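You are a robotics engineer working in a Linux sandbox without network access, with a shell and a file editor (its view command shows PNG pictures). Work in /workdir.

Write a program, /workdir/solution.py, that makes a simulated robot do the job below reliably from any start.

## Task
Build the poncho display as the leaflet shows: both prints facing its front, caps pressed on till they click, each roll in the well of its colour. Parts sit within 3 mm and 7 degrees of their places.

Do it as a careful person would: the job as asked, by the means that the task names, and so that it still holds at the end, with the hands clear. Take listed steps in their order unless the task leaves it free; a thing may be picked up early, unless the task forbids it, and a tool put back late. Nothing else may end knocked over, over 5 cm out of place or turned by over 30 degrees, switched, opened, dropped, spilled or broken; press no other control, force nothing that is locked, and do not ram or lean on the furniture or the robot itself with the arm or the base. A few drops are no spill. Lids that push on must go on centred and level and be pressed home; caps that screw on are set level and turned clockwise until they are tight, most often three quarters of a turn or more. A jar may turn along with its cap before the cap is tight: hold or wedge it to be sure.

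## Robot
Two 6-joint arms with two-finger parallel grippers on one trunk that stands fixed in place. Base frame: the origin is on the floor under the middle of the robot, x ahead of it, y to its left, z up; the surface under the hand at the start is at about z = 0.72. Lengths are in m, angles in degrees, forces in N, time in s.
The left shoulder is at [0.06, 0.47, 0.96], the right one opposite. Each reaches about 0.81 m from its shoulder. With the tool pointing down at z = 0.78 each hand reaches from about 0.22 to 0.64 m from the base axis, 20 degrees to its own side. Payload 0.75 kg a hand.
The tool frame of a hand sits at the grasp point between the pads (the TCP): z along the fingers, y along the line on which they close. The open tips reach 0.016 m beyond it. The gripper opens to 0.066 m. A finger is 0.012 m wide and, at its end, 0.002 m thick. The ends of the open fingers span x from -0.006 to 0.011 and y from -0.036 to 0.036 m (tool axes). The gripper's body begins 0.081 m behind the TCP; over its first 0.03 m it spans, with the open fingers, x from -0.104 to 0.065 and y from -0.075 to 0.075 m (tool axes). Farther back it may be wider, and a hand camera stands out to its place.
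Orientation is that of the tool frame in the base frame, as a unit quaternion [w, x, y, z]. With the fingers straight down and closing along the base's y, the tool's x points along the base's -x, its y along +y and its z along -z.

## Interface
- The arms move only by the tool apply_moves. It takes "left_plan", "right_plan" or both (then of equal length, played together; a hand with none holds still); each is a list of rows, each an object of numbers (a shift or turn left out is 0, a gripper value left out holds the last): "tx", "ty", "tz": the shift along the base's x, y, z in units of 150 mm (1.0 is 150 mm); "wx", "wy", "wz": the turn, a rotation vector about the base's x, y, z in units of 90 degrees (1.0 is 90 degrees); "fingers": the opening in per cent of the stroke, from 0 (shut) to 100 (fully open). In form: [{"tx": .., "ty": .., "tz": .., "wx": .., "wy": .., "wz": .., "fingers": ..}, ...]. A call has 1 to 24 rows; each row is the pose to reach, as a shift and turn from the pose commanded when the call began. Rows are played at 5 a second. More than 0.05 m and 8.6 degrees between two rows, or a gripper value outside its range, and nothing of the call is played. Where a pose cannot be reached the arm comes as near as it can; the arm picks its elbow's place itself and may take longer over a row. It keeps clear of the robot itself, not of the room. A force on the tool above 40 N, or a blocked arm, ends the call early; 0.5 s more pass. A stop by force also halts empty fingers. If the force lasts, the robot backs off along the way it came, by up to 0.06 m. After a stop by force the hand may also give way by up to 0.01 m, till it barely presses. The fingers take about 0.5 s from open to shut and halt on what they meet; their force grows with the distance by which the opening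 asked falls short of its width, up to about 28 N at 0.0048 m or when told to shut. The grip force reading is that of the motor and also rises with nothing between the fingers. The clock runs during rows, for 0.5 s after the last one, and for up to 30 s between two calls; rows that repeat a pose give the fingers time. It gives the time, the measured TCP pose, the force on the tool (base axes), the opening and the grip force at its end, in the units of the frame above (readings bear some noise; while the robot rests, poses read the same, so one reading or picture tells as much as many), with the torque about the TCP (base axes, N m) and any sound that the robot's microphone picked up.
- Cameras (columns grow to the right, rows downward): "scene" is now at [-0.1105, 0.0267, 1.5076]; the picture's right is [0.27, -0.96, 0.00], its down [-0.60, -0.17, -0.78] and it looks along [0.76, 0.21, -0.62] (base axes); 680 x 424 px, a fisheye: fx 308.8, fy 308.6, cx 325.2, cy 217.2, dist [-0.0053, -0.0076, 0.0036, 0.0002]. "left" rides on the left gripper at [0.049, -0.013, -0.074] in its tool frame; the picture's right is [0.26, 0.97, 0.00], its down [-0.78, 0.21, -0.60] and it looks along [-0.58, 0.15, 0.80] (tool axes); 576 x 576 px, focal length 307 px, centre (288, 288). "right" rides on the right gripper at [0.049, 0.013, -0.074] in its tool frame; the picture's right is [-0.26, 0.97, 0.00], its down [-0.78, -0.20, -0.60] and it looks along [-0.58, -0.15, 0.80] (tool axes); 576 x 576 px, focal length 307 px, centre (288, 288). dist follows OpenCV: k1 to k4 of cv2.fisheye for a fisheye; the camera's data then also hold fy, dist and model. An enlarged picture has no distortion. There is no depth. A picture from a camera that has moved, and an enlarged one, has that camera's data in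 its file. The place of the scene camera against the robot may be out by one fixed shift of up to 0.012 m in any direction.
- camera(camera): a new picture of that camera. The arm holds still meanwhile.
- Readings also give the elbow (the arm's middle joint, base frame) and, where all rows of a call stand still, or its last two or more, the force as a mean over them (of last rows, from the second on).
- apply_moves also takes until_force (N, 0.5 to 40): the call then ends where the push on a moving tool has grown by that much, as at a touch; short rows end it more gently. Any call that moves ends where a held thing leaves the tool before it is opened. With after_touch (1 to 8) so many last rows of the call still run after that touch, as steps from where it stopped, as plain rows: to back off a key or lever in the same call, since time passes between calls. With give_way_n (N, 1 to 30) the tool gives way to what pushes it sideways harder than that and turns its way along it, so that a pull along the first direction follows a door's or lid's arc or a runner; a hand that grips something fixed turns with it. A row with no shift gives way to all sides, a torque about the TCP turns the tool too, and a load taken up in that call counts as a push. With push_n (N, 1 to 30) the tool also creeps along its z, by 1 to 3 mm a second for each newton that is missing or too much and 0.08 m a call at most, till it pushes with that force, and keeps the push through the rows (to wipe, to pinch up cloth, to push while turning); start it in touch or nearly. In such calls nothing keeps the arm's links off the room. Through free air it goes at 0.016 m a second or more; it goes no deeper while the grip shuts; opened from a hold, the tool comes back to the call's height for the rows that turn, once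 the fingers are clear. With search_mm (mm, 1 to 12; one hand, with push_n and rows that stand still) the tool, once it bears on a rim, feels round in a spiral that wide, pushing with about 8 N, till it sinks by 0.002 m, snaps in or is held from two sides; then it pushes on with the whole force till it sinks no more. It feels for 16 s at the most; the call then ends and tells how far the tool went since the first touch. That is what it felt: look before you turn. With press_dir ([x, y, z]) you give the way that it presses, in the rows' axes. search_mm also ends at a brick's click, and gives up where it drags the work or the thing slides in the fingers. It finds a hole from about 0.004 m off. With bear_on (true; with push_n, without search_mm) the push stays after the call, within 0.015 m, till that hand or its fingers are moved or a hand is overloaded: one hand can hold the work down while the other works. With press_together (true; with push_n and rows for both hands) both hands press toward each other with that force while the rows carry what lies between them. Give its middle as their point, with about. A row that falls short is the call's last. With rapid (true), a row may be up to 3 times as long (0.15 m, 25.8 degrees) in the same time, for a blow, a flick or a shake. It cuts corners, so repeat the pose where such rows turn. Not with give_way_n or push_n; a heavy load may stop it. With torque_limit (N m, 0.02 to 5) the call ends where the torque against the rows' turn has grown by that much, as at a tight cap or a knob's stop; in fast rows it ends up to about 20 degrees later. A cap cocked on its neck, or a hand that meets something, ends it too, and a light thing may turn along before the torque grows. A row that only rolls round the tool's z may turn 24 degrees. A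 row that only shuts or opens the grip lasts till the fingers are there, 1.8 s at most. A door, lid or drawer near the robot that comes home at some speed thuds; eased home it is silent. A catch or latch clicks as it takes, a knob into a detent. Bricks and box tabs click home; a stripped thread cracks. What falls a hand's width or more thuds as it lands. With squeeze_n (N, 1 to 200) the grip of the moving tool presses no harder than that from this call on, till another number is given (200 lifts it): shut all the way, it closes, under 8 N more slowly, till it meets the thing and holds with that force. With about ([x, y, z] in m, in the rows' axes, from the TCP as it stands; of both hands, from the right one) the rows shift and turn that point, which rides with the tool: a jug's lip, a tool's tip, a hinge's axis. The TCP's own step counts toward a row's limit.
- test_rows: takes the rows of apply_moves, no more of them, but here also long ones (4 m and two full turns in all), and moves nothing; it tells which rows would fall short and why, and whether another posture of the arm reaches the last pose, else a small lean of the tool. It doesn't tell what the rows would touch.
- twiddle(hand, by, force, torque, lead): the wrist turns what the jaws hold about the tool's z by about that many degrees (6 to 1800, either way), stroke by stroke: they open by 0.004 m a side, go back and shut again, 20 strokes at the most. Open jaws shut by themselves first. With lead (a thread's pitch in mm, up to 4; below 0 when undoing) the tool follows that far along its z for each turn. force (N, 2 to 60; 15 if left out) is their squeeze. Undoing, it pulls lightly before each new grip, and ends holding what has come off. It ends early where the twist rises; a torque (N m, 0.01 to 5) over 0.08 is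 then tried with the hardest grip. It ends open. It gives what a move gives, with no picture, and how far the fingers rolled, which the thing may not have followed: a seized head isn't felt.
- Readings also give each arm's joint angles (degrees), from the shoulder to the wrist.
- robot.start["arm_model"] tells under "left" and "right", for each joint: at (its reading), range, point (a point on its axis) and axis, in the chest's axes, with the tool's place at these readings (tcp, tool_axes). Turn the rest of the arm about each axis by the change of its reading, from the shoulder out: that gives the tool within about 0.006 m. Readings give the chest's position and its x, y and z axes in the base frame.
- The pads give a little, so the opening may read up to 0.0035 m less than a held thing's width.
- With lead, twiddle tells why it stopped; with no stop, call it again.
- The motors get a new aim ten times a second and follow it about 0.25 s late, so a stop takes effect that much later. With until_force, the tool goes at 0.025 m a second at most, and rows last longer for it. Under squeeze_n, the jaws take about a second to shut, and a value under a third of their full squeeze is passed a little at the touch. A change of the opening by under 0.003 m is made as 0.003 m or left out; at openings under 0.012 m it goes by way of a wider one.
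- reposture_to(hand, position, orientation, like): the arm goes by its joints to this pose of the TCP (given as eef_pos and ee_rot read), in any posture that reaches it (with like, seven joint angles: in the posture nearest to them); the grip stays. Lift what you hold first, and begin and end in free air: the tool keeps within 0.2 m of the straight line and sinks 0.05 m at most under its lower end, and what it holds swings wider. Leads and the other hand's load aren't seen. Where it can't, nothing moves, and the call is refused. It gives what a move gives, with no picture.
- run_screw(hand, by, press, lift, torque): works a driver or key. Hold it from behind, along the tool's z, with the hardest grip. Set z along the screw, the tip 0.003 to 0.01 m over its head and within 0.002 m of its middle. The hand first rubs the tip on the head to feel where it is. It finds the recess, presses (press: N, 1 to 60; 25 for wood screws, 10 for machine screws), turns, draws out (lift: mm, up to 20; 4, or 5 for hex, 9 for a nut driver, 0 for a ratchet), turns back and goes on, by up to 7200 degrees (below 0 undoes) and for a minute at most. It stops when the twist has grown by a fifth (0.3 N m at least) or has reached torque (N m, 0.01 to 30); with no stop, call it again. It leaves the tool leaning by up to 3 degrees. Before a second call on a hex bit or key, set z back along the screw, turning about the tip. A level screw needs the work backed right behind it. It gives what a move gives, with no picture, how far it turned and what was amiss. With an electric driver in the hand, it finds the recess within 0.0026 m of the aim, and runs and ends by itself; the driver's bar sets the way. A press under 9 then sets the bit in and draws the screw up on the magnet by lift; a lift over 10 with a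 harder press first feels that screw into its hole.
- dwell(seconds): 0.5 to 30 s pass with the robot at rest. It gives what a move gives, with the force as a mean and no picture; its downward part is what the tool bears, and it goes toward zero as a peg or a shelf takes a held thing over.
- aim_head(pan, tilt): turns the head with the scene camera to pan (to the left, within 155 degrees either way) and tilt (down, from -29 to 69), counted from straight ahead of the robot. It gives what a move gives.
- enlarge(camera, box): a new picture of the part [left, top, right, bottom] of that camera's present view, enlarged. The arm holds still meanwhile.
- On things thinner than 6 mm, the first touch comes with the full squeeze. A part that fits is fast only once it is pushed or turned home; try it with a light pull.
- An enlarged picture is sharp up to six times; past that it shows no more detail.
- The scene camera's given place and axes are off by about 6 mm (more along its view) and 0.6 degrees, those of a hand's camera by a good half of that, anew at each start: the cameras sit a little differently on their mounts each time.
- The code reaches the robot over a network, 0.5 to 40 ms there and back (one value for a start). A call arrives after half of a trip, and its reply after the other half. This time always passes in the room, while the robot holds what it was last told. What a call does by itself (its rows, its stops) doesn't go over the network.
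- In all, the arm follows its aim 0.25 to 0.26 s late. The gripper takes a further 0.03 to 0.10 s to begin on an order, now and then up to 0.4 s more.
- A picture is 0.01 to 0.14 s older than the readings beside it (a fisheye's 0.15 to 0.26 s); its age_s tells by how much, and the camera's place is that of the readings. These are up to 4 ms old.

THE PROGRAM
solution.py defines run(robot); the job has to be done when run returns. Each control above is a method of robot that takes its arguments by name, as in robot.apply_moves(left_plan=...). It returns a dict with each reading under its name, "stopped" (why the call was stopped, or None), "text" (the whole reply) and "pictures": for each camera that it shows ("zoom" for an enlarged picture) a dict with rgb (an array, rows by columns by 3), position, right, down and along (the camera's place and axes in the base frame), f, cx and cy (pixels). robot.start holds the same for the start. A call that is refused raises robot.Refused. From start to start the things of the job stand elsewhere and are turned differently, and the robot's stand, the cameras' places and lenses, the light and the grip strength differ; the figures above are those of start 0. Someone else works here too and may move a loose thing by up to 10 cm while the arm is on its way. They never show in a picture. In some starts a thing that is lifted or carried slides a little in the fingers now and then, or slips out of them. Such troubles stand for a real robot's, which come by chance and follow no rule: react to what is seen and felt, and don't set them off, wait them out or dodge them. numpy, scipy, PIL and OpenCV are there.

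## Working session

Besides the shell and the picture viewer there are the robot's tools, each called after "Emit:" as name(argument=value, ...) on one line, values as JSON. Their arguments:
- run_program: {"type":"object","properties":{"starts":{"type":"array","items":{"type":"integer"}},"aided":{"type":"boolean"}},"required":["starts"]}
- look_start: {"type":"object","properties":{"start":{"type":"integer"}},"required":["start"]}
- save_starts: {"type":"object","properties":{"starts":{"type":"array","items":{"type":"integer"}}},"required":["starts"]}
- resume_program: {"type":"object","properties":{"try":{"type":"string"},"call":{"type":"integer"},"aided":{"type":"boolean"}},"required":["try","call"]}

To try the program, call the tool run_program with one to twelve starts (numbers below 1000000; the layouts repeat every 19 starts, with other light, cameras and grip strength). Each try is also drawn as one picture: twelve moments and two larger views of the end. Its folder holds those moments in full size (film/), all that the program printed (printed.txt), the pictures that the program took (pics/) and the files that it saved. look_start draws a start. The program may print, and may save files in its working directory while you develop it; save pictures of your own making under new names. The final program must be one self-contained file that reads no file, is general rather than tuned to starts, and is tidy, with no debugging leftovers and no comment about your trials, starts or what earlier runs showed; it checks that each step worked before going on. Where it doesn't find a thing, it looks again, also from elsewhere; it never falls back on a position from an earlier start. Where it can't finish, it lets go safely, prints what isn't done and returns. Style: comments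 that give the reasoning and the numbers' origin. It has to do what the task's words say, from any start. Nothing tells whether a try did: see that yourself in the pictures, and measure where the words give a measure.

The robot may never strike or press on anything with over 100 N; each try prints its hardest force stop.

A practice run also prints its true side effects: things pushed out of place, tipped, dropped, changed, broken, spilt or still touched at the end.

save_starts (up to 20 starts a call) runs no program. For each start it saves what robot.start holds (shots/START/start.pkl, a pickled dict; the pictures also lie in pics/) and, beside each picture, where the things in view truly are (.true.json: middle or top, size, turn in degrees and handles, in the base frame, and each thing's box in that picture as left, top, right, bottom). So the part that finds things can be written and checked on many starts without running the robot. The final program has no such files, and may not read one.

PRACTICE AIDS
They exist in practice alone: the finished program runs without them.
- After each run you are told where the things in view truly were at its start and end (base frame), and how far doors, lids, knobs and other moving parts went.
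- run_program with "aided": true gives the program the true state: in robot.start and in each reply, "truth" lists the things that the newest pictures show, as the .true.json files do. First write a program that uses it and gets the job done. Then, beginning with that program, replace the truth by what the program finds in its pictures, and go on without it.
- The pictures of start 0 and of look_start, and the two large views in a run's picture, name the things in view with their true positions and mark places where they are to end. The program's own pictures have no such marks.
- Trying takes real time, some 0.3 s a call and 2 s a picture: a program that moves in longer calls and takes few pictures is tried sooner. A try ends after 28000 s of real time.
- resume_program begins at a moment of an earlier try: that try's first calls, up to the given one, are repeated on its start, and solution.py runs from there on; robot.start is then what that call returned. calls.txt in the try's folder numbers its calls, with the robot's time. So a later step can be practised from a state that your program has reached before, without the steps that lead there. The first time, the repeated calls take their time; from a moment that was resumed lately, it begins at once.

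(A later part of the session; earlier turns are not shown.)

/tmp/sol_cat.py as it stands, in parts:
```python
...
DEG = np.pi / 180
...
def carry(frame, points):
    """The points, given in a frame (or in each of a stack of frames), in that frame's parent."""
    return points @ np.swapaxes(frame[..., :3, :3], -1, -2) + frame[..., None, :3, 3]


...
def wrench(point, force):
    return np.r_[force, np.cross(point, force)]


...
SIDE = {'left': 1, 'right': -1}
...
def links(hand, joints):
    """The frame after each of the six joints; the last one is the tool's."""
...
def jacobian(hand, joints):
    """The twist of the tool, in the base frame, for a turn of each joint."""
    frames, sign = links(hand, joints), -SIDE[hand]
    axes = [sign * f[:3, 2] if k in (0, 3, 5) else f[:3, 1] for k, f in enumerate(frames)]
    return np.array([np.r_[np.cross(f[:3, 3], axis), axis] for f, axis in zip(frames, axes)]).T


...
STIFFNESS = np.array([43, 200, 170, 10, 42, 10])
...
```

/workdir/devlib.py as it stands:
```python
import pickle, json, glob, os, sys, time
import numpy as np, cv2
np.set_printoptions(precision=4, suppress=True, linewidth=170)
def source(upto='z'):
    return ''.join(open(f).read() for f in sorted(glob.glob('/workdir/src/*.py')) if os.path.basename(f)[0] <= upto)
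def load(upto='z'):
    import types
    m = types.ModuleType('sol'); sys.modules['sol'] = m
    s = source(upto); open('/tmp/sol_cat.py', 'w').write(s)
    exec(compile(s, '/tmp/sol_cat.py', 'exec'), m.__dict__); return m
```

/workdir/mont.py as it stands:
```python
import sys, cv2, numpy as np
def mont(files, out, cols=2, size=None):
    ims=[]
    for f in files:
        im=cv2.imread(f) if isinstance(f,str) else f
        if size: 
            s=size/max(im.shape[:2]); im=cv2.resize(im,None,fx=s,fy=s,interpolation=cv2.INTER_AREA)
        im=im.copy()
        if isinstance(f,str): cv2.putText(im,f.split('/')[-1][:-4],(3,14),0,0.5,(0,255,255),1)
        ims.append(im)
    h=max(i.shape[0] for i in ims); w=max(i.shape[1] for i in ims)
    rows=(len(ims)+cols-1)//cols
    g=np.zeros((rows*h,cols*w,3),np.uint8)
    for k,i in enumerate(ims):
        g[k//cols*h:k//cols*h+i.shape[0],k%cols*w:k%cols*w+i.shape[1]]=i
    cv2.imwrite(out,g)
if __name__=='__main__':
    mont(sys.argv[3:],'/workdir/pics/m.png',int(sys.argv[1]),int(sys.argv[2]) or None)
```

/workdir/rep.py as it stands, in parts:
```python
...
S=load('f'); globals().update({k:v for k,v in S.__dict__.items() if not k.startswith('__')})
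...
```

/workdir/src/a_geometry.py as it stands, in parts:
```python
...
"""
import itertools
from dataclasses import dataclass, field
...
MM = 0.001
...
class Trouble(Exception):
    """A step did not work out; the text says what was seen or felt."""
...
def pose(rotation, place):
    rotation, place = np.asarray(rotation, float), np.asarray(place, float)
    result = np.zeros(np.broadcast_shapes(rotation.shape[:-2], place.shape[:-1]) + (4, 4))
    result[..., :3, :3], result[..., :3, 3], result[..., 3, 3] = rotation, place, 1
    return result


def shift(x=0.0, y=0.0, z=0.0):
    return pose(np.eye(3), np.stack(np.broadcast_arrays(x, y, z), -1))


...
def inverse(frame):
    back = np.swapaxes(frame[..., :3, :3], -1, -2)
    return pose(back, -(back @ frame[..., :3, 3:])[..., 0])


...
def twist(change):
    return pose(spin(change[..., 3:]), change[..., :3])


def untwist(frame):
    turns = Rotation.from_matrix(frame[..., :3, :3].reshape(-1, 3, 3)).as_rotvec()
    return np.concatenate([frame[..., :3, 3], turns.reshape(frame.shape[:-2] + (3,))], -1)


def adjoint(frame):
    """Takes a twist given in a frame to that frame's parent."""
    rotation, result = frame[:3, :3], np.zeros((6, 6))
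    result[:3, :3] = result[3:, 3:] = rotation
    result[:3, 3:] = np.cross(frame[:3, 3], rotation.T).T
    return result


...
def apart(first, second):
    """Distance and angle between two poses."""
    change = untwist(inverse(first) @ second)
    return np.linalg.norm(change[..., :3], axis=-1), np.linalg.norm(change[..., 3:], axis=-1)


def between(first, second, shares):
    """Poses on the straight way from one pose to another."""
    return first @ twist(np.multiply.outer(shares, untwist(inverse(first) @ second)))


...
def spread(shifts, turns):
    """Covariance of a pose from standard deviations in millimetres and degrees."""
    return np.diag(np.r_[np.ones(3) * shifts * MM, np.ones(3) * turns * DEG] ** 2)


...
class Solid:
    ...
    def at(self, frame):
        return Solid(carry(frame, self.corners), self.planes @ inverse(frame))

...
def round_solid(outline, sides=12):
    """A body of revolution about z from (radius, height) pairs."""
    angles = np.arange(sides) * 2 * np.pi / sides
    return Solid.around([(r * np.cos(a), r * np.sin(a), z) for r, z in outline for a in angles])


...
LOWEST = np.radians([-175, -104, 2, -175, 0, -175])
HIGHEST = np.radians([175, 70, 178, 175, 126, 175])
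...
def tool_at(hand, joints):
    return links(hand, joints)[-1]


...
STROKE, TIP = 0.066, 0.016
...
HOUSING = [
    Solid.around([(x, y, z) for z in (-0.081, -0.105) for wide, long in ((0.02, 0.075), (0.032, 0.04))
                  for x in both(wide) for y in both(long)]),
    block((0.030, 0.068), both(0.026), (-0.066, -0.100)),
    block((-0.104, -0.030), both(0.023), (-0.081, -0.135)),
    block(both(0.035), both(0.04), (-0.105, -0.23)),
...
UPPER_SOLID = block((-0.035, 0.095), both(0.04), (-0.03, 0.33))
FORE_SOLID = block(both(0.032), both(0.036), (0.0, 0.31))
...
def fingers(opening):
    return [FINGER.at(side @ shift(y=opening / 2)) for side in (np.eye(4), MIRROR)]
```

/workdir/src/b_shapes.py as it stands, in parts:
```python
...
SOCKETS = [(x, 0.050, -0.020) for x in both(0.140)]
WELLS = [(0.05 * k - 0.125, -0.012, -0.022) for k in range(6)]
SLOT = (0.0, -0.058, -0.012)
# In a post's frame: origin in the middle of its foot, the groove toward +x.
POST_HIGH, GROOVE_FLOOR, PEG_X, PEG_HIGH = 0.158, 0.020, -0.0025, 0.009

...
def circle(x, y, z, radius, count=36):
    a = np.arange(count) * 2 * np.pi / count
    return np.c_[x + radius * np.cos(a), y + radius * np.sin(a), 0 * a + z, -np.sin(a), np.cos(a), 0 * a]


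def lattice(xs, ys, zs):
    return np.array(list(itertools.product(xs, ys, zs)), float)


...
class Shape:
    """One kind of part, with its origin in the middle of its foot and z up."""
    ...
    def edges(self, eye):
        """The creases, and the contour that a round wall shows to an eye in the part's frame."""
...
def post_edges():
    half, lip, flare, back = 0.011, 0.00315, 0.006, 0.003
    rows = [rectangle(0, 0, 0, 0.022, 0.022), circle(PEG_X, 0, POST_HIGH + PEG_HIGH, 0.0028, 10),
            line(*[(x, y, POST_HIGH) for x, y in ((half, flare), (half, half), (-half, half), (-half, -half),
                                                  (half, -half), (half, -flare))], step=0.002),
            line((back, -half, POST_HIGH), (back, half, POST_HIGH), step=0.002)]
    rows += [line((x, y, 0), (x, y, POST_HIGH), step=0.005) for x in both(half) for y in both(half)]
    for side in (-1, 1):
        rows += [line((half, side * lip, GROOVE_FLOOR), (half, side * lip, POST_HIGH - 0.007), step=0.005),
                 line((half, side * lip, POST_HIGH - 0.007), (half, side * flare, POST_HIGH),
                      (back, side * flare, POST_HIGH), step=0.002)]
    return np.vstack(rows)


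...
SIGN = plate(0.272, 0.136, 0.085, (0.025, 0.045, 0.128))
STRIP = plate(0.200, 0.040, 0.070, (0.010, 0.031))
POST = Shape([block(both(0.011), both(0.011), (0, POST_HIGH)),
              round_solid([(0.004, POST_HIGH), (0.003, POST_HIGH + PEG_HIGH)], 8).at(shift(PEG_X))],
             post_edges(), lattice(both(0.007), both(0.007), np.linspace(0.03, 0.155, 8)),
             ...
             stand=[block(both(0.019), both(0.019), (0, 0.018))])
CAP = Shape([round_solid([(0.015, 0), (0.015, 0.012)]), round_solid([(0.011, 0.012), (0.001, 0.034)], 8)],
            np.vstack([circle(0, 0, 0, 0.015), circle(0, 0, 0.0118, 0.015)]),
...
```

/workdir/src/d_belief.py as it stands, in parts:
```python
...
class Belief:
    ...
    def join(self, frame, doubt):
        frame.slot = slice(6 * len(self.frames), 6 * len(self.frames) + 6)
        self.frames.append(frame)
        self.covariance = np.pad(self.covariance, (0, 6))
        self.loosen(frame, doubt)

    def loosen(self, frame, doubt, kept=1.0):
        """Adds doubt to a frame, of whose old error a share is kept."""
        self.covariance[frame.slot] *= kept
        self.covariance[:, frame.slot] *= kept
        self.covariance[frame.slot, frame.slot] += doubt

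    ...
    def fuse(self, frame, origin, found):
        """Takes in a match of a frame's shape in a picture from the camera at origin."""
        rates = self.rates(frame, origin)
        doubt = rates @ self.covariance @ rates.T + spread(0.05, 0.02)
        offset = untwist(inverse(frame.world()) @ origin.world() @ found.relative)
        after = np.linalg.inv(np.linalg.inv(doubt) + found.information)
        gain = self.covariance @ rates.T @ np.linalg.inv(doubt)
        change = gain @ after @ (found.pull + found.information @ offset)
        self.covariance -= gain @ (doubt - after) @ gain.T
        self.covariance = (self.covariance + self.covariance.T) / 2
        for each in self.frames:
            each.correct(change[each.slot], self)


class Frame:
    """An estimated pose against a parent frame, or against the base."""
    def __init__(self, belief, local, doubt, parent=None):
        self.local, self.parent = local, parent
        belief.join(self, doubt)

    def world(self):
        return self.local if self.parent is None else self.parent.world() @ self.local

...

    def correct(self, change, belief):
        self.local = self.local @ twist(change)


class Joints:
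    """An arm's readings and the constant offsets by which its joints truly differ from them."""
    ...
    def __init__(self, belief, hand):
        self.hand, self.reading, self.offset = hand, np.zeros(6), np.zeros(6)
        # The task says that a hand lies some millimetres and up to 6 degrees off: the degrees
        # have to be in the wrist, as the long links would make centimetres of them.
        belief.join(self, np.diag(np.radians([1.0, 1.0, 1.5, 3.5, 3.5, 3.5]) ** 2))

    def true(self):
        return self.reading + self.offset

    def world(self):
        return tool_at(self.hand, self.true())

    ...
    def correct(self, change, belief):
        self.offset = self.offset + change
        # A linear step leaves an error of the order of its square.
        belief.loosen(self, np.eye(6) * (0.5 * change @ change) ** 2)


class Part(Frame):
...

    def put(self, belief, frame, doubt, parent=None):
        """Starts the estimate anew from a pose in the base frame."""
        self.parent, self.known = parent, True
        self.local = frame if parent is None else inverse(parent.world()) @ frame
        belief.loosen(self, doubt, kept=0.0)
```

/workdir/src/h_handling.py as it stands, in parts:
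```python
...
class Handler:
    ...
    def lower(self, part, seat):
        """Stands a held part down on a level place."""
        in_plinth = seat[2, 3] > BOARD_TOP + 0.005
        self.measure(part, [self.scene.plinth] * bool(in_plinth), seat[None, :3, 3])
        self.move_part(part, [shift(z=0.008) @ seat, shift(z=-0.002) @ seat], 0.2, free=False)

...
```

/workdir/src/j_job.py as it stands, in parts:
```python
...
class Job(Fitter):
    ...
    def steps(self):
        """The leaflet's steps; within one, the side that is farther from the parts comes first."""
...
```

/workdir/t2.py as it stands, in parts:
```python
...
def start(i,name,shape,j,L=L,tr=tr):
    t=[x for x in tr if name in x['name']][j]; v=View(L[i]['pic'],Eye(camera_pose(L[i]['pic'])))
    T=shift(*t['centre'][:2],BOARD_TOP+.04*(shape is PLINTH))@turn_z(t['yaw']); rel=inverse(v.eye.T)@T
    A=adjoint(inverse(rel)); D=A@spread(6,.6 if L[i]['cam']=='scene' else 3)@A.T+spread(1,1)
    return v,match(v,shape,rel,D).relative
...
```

View /workdir/pics/m.png

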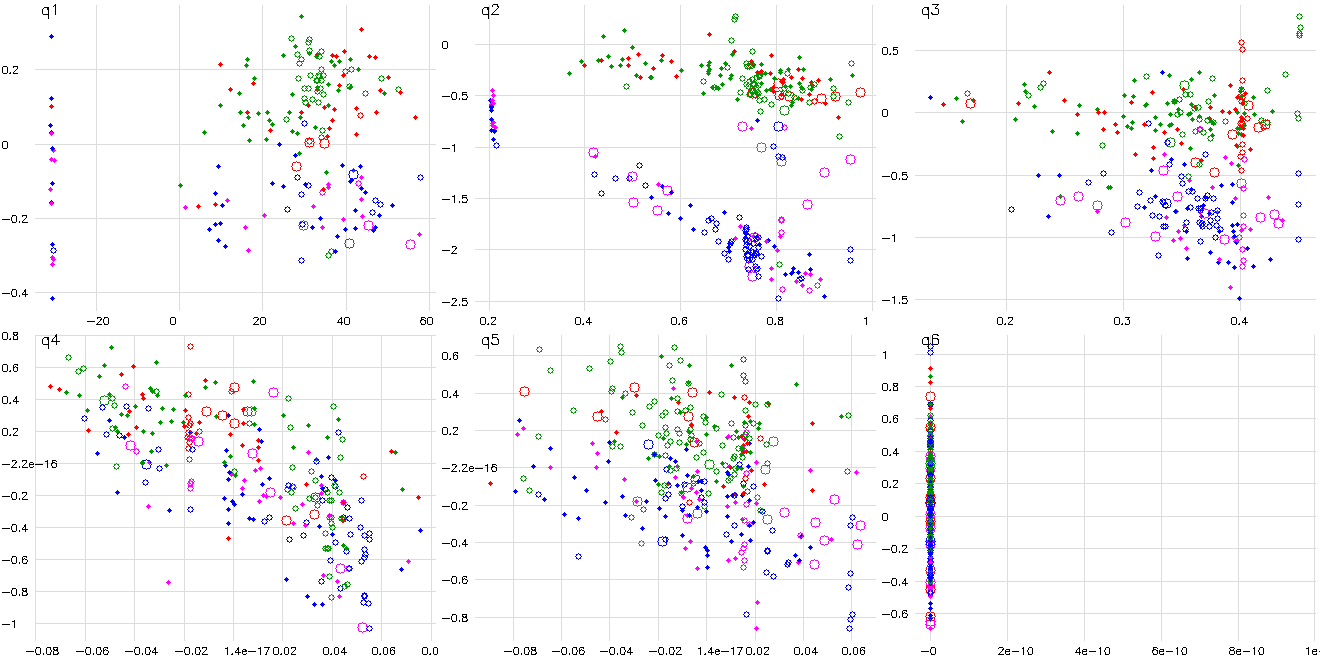

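```bash
cd /workdir; cat > t10.py <<'E'
from rep import *
from scipy.optimize import least_squares
rows=pickle.load(open('/tmp/rows.pkl','rb'))
def grav(hand,q):
    L=links(hand,q); J=jacobian(hand,q); pts=[L[2][:3,3],L[4][:3,3],L[5][:3,3],carry(L[5],np.array([[.1,0,0]]))[0]]
    out=np.array([wrench(p,(0,0,-1))@J for p in pts]); out[0,2:]=0; out[1,3:]=0; return out
D=[]
for run,hand,q,lead,d,free,w,speed,miss in rows:
    if np.abs(lead).max()>4*DEG or (not free and d[1]>0): continue
    load=1 if .033<w<.04 else 2 if .019<w<.0225 else 3 if .003<w<.006 else 0
    D.append((grav(hand,q),lead/DEG,np.sign(d)*(np.abs(d)>.6*DEG),load,hand,run))
G=np.array([d[0] for d in D]); Y=np.array([d[1] for d in D]); S=np.array([d[2] for d in D]); LD=np.array([d[3] for d in D])
def model(p):
    m=np.r_[p[0],p[1],p[2],p[3]]; T=np.einsum('k,nkj->nj',m,G); a=np.r_[0,1,p[4:8]]; c=p[8:14]; b=np.r_[0,p[14:16],0,0,0]
    pay=np.r_[0,p[16:19]][LD][:,None]*G[:,2]/STIFFNESS/DEG
    return -a*T+S*(c+b*np.abs(T))-pay
p0=np.r_[1,1,1,0,1,1,1,1,[.1]*6,.3,.3,0,0,0]
r=least_squares(lambda p:((model(p)-Y)*(S!=0)).ravel(),p0,loss='soft_l1',f_scale=.15); p=r.x
print('mass',p[:4],'a',p[4:8],'c',p[8:14],'b',p[14:16],'pay',p[16:])
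E=model(p)-Y
for j in range(6):
    e=E[S[:,j]!=0,j]; print(j,len(e),'mad sd',round(1.48*np.median(np.abs(e)),3),'sd',e.std().round(3))
for run in sorted({d[5] for d in D}):
  for hand in SIDE:
    k=np.array([d[5]==run and d[4]==hand for d in D])
    if k.sum()>15: print(run,hand,k.sum(),np.array([[np.median(E[k&(S[:,j]==s),j]) if (k&(S[:,j]==s)).sum()>3 else np.nan for j in range(6)] for s in(-1,1)]).round(2).ravel())
E
python3 t10.py
```

```text
mass [ 0.8318  1.5337  0.5983 -0.1044] a [ 0.7232  4.5155  2.3357 13.9712] c [0.1379 0.1539 0.078  0.1418 0.1871 0.1291] b [0.5722 0.5727] pay [0.2233 0.2926 0.2712]
0 201 mad sd 0.111 sd 0.115
1 302 mad sd 0.142 sd 0.249
2 291 mad sd 0.202 sd 0.242
3 260 mad sd 0.216 sd 0.244
4 334 mad sd 0.214 sd 0.212
5 292 mad sd 0.287 sd 0.3
012_start13 right 28 [  nan -0.01  0.02 -0.06  0.04 -0.19 -0.02 -0.   -0.    0.06  0.03 -0.09]
012_start5 right 28 [  nan  0.04  0.06  0.1   0.15 -0.15 -0.08  0.03 -0.14 -0.04 -0.06 -0.1 ]
012_start9 right 28 [  nan  0.13 -0.16  0.08  0.06 -0.22  0.    0.02 -0.13  0.12  0.09 -0.09]
013_start18 left 16 [ 0.04  0.02 -0.04  0.13 -0.    0.13 -0.1   0.09  0.04 -0.01 -0.03 -0.09]
013_start18 right 25 [ 0.    0.11  0.16 -0.06  0.03  0.    0.   -0.11  0.03 -0.01 -0.   -0.02]
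013_start2 left 18 [ 0.08 -0.09  0.22   nan -0.02 -0.06  0.02 -0.07  0.05   nan  0.05 -0.2 ]
013_start2 right 66 [ 0.   -0.02 -0.07 -0.01  0.08 -0.02 -0.01  0.02 -0.03  0.    0.04 -0.04]
013_start5 left 76 [ 0.03 -0.09  0.05 -0.03 -0.06  0.05  0.1  -0.02  0.02  0.01  0.04  0.05]
013_start5 right 38 [ 0.02 -0.08  0.    0.1   0.05 -0.01 -0.01  0.    0.03 -0.04 -0.07  0.  ]
```

```bash
cd /workdir; cp -r src src_013; python3 - <<'E'
import re
def sub(path, old, new, count=1):
    s=open(path).read(); assert s.count(old)>=1, (path, old[:60]); open(path,'w').write(s.replace(old,new,count))
p='src/b_shapes.py'
sub(p,"-0.012, -0.022) for k","-0.012, -0.020) for k")
sub(p,"0.158, 0.020, -0.0025, 0.009","0.158, 0.020, -0.002, 0.009")
sub(p,"circle(PEG_X, 0, POST_HIGH + PEG_HIGH, 0.0028, 10),","circle(PEG_X, 0, POST_HIGH + PEG_HIGH, 0.0026, 10),")
sub(p,"round_solid([(0.004, POST_HIGH), (0.003, POST_HIGH + PEG_HIGH)], 8)","round_solid([(0.004, POST_HIGH), (0.0026, POST_HIGH + PEG_HIGH)], 8)")
s=open(p).read(); i=s.index("CAP = Shape(")
s=s[:i]+'''CAP_OUTLINE = [(0.0155, 0), (0.0155, 0.012), (0.005, 0.026), (0.001, 0.034)]
CAP = Shape([round_solid(CAP_OUTLINE[:2]), round_solid([(0.011, 0.012), CAP_OUTLINE[-1]], 8)],
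            np.vstack([circle(0, 0, z, radius) for radius, z in CAP_OUTLINE[:2]]),
            np.vstack([circle(0, 0, 0.006, 0.011, 10)[:, :3], lattice([0], [0], (0.008, 0.015, 0.022))]),
            outline=CAP_OUTLINE, width=0.031, opening=0.054, high=0.034)
# A roll's top is rounded off; the label's two borders are its only sharp edges.
ROLL_OUTLINE = [(0.019, 0)] + [(0.0122 + 0.0068 * np.cos(a), 0.0882 + 0.0068 * np.sin(a))
                               for a in np.radians(np.arange(0, 91, 9))]
ROLL = Shape([round_solid(ROLL_OUTLINE[:2] + ROLL_OUTLINE[-1:])],
             np.vstack([circle(0, 0, z, 0.0192) for z in (0.040, 0.070)]),
             np.vstack([circle(0, 0, z, 0.012, 8)[:, :3] for z in (0.010, 0.026, 0.078, 0.090)]),
             outline=ROLL_OUTLINE, width=0.038, opening=0.058, high=0.095,
             stand=[round_solid([(0.026, 0), (0.026, 0.010)])])
PLATES = (SIGN, STRIP)
'''
open(p,'w').write(s)

p='src/d_belief.py'
sub(p,'''    def put(self, belief, frame, doubt, parent=None):
        """Starts the estimate anew from a pose in the base frame."""
        self.parent, self.known = parent, True
        self.local = frame if parent is None else inverse(parent.world()) @ frame
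        belief.loosen(self, doubt, kept=0.0)''','''    def unsettle(self, doubt, kept=1.0):
        """Adds doubt, but none about a round part's own axis: no picture would ever settle that."""
        axes = np.r_[np.ones(5), 0 if self.shape.outline else 1]
        self.belief.loosen(self, doubt * np.outer(axes, axes), kept)

    def put(self, frame, doubt, parent=None):
        """Starts the estimate anew from a pose in the base frame."""
        self.parent, self.known = parent, True
        self.local = frame if parent is None else inverse(parent.world()) @ frame
        self.unsettle(doubt, kept=0.0)''')
sub(p,'''        self.local, self.parent = local, parent
        belief.join(self, doubt)''','''        self.belief, self.local, self.parent = belief, local, parent
        belief.join(self, doubt)''')
sub(p,"each.correct(change[each.slot], self)","each.correct(change[each.slot])")
sub(p,'''    def correct(self, change, belief):
        self.local''','''    def correct(self, change):
        self.local''')
sub(p,"self.hand, self.reading, self.offset = hand, np.zeros(6), np.zeros(6)","self.belief, self.hand, self.reading, self.offset = belief, hand, np.zeros(6), np.zeros(6)")
sub(p,'''    def correct(self, change, belief):
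        self.offset''','''    def correct(self, change):
        self.offset''')
sub(p,"        belief.loosen(self, np.eye(6) * (0.5","        self.belief.loosen(self, np.eye(6) * (0.5")
E
cat > src/e_arm.py <<'E'


# ---------------------------------------------------------------------------- moving an arm

# What the joint offsets do not explain of a tool's pose; it changes with the posture.
WANDER = spread(0.5, 0.1)
# Of each joint's drive in N m/rad, from how far it gives under a known load.
STIFFNESS = np.array([43, 200, 170, 10, 42, 10])
# A joint comes to rest short of its command: it sags under the arm's weight, and its friction
# grows with that load. The figures are a fit to the lag of the joints at rest, in degrees.
WEIGHTS = (0.83, 1.53, 0.49)        # for each metre of lever of the elbow, the wrist and the tool
SAG = np.array([0, 1, 0.72, 4.5, 2.3, 14])
FRICTION = np.array([0.14, 0.15, 0.08, 0.14, 0.19, 0.13])
LOAD_FRICTION = np.array([0, 0.57, 0.57, 0, 0, 0])
# Drawn in and high up, where an arm hides nothing of the board from the head.
PARKED = np.radians([15, -30, 112, 0, 90, 0])


def camera_pose(picture):
    u, _, v = np.linalg.svd(np.column_stack([picture['right'], picture['down'], picture['along']]))
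    return pose(u @ v, picture['position'])


def lead(hand, joints, sense, push):
    """How far a command has to lead joints that turn in some sense, to exert a wrench as well."""
    frames, rates = links(hand, joints), jacobian(hand, joints)
    masses = frames[2], frames[4], frames[5] @ shift(-0.021)
    load = sum(wrench(frame[:3, 3], (0, 0, -weight)) @ rates * (np.arange(6) < bearers)
               for frame, weight, bearers in zip(masses, WEIGHTS, (2, 3, 6)))
    return np.radians(sense * (FRICTION + LOAD_FRICTION * np.abs(load)) - SAG * load) + push @ rates / STIFFNESS


def duration(hand, path):
    """Rows that each leg of a joint path takes at full speed, well within a row's limits."""
    tools = tool_at(hand, path)
    distance, angle = apart(tools[:-1], tools[1:])
    return np.max([distance / 0.04, angle / (7 * DEG), np.abs(np.diff(path, axis=0)).max(1) / (9 * DEG)], 0)


def resampled(hand, path, steps):
    """A joint path cut up anew; steps(total) gives the cuts, counted in rows at full speed."""
    fine = np.vstack([np.linspace(a, b, 12, endpoint=False) for a, b in itertools.pairwise(path)] + [path[-1]])
    clock = np.r_[0, np.cumsum(duration(hand, fine) + 1e-9)]
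    cuts = steps(clock[-1])
    return np.column_stack([np.interp(cuts, clock, joint) for joint in fine.T])


def eased(total, speed):
    """Cuts that start gently and end slowly, so that the joints stop where their leads say."""
    cuts, step = [0.0], 0.15
    while cuts[-1] < total:
        step = min(speed, 2 * step, 0.45 * (total - cuts[-1]) + 0.02)
        cuts.append(min(total, cuts[-1] + step))
    return np.array(cuts[1:])


class Arm:
    def __init__(self, robot, belief, hand, team):
        self.robot, self.hand, self.team = robot, hand, team
        self.joints = Joints(belief, hand)
        self.tool = Frame(belief, np.eye(4), WANDER, self.joints)
        self.command, self.sense, self.width, self.heard = None, np.zeros(6), STROKE, ''
        self.note(robot.start)
        # The task puts a hand camera's error at a good half of 6 mm and 0.6 degrees.
        self.lens = robot.start['pictures'][hand]
        self.eye = Frame(belief, inverse(self.joints.world()) @ camera_pose(self.lens), spread(3, 0.35), self.tool)

    def note(self, reply):
        """Takes the readings; the tool's pose has finer digits than the joints and sharpens them."""
        joints = np.radians(np.delete(reply[self.hand + '_joint angles'], 2))
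        w, x, y, z = reply[self.hand + '_ee_rot']
        read = pose(Rotation.from_quat([x, y, z, w]).as_matrix(), reply[self.hand + '_eef_pos'])
        tool = tool_at(self.hand, joints)
        scale = 1 / np.r_[[0.08 * MM] * 3, [0.04 * DEG] * 3]
        rates = scale[:, None] * (adjoint(inverse(tool)) @ jacobian(self.hand, joints))
        joints += np.linalg.solve(rates.T @ rates + np.eye(6) / (0.03 * DEG) ** 2,
                                  rates.T @ (scale * untwist(inverse(tool) @ read)))
        kept = np.exp(-np.abs(joints - self.joints.reading).max() / (25 * DEG))
        self.tool.local = twist(kept * untwist(self.tool.local))
        self.tool.belief.loosen(self.tool, (1 - kept ** 2) * WANDER, kept)
        self.joints.reading, self.width = joints, reply[self.hand + '_grip_width']
        self.heard += reply['text'].lower()

    def solids(self, wider=0.0):
        frames = links(self.hand, self.joints.true())
        return ([solid.at(self.tool.world()) for solid in fingers(self.width + wider) + HOUSING]
                + [UPPER_SOLID.at(frames[1]), FORE_SOLID.at(frames[3])])

    def joints_for(self, tools):
        return joints_for(self.hand, tools @ inverse(self.tool.local))[0]

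    def reset(self, joints):
        """Goes to a posture by the robot's own means, which makes the commanded pose known."""
        command = tool_at(self.hand, joints + lead(self.hand, joints, 0, np.zeros(6)))
        x, y, z, w = Rotation.from_matrix(command[:3, :3]).as_quat()
        self.command = tool_at(self.hand, self.joints.reading)
        self.note(self.robot.reposture_to(
            hand=self.hand, position=command[:3, 3].tolist(), orientation=[w, x, y, z],
            like=np.insert(np.degrees(joints), 2, 0).tolist()))
        self.command, self.sense = command, np.zeros(6)

    def halt(self, reply, reason):
        """A stop drops the commands of both arms, and rows count from those: so both get new ones."""
        for arm in self.team:
            arm.note(reply)
            with suppress(self.robot.Refused):
                arm.reset(arm.joints.reading)
        raise Trouble(reason)

    def play(self, commands, opening=None):
        """Sends commanded tool poses as rows, with more between them where they lie far apart."""
        poses = [self.command]
        for command in commands:
            distance, angle = apart(poses[-1], command)
            count = int(max(distance / 0.049, angle / (8.4 * DEG))) + 1
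            poses += list(between(poses[-1], command, np.arange(1, count + 1) / count))
        for chunk in np.array_split(np.array(poses[1:]), (len(poses) + 22) // 24):
            shifts = (chunk[:, :3, 3] - self.command[:3, 3]) / 0.15
            turns = untwist(chunk @ inverse(self.command))[:, 3:] / (90 * DEG)
            rows = [dict(zip(('tx', 'ty', 'tz', 'wx', 'wy', 'wz'), row)) for row in np.c_[shifts, turns].tolist()]
            if opening is not None:
                rows[0]['fingers'] = float(np.clip(100 * opening / STROKE, 0, 100))
            reply = self.robot.apply_moves(**{self.hand + '_plan': rows})
            if reply['stopped']:
                self.halt(reply, reply['stopped'])
            self.note(reply)
            self.command = chunk[-1]
        return reply

    def grip(self, opening):
        self.play([self.command] * 2, opening)

    def run(self, rows, opening=None, forces=None):
        """Goes through true joint positions, one a row, the tool exerting a force in each."""
        commands, anchor = [], self.joints.true()
        for row, force in zip(rows, np.zeros((len(rows), 3)) if forces is None else forces):
            moved = np.abs(row - anchor) > 0.04 * DEG
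            self.sense, anchor = np.where(moved, np.sign(row - anchor), self.sense), np.where(moved, row, anchor)
            push = wrench(tool_at(self.hand, row)[:3, 3], force)
            commands.append(row - self.joints.offset + lead(self.hand, row, self.sense, push))
        return self.play(tool_at(self.hand, np.array(commands + commands[-1:])), opening)

    def follow(self, path, speed=1.0, opening=None, free=True):
        """Runs smoothly along a joint path. In free air it ends within a few millimetres."""
        rows = resampled(self.hand, np.vstack([self.joints.true(), path]), lambda total: eased(total, speed))
        reply = self.run(rows, opening)
        distance, angle = apart(tool_at(self.hand, rows[-1]), self.joints.world())
        if free and (distance > 0.011 or angle > 3 * DEG):
            self.halt(reply, f'the {self.hand} hand stopped {distance / MM:.0f} mm short')

    def path_through(self, tools):
        """The joints for tool poses that lie close together and near the present one."""
        path = self.joints_for(np.array([self.tool.world(), *tools]))
        if (np.abs(np.diff(path, axis=0)) > 35 * DEG).any() or (path < LOWEST).any() or (path > HIGHEST).any():
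            raise Trouble(f'the {self.hand} wrist cannot follow a straight move')
        return path[1:]

    def glide(self, tools, speed=0.5, free=True):
        """Moves the tool along straight lines through some poses."""
        poses = [self.tool.world()]
        for tool in tools:
            distance, angle = apart(poses[-1], tool)
            count = int(max(distance / 0.015, angle / (5 * DEG))) + 1
            poses += list(between(poses[-1], tool, np.arange(1, count + 1) / count))
        self.follow(self.path_through(poses[1:]), speed, free=free)

    def haul(self, tool, force):
        """Steps toward a pose with a level force; gives the lag, and the force for the next step."""
        goal = self.joints_for(tool)
        self.run([goal], forces=[force])
        lag = (tool - self.tool.world())[:2, 3]
        rates = (adjoint(shift(*-tool[:3, 3])) @ jacobian(self.hand, goal))[:2]
        force = force + np.r_[0.6 * np.linalg.solve(rates / STIFFNESS @ rates.T, lag), 0]
        # Some 5 N a hand move the plinth; much more would only mean that it has met something.
        return np.linalg.norm(lag), force * min(1, 12 / np.linalg.norm(force))
E
sed -i 's/^import itertools$/import itertools\nfrom contextlib import suppress/' src/a_geometry.py; cat fake.py | head -60; cat t5.py t6.py | head -70
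```

```text
from devlib import *
S=load('g'); globals().update({k:v for k,v in S.__dict__.items() if not k.startswith('__')})
class Fake:
    def __init__(s,i): s.start=pickle.load(open(f'/workdir/shots/{i}/start.pkl','rb'))
def truth_scene(i):
    sc=Scene(Fake(i)); tr=json.load(open(f'/workdir/shots/{i}/pics/000_scene.true.json'))['things']
    def T(t,z=0): return shift(*t['centre'][:2],BOARD_TOP+z)@turn_z(t['yaw'])
    def get(n): return [t for t in tr if n in t['name']]
    sc.board.put(sc.belief,T(get('board')[0]),RESTING); sc.plinth.put(sc.belief,T(get('plinth')[0],.04),RESTING)
    for p,t in zip([sc.sign,sc.strip,*sc.posts,*sc.caps,*sc.rolls],get('sign')+get('strip')+get('post')+get('cap')+[get(c+' poncho')[0] for c in ROLL_COLOURS]):
        p.put(sc.belief,T(t),RESTING); sc.stands+=[s.at(inverse(sc.board.world())@p.world()) for s in p.shape.stand]
    for a in sc.arms: a.joints.reading=PARKED.copy()
    return sc
from fake import *
for i in map(int,sys.argv[1:]):
    sc=truth_scene(i); pl=Planner(sc); t=time.time(); g=pl.plinth_place(); P=sc.plinth.world(); B=sc.board.world()
    out=[f"{a.hand} {w[0,3]:.3f} l{np.degrees(np.arccos(-h[2,2])):.0f} h{np.degrees(np.arctan2(h[1,2],h[0,2])):.0f}" for a,(w,h) in pl.hooks(g).items()]
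    print(i,P[:2,3],round(yaw_of(P)),'->',g[:2,3].round(3),round(yaw_of(g)),'rel',(g-B)[:2,3].round(3),out,f'{time.time()-t:.1f}s')
from fake import *
sc=truth_scene(18); pl=Planner(sc); P=sc.plinth.world(); arm=sc.arms[0]
leans=np.array([(h,l,r) for h in range(-90,46,15) for l in (22,34,44,54) for r in (0,1)])
depth=0.013/np.cos(leans[:,1]*DEG); hooks=attitude(*leans.T)@shift(-0.0025,0,depth-TIP)
for w in WELLS[:2]:
    p=carry(P,np.array([w]))[0]; print(p)
    for dz in (0,.022):
        q,span=joints_for('left',shift(*p)@shift(z=dz)@hooks); g=arm_gaps('left',q,0,pl.obstacles(arm,sc.plinth)); st=strain(q,span)
        print(dz,[(l.tolist(),round(s,1),round(gg*1e3)) for l,s,gg in zip(leans,st.tolist(),g.tolist()) if np.isfinite(s) and gg>0])
p=carry(P,np.array([WELLS[0]]))[0]+(0,0,.022)
q,span=joints_for('left',shift(*p)@hooks); g=arm_gaps('left',q,0,pl.obstacles(arm,sc.plinth)); st=strain(q,span)
for l,s,gg,qq,sp in zip(leans,st,g,q,span):
    if l[2]==0 and l[1]>30: print(l,round(s,1),round(gg*1e3),np.degrees(qq).round(),round(sp,3))
```

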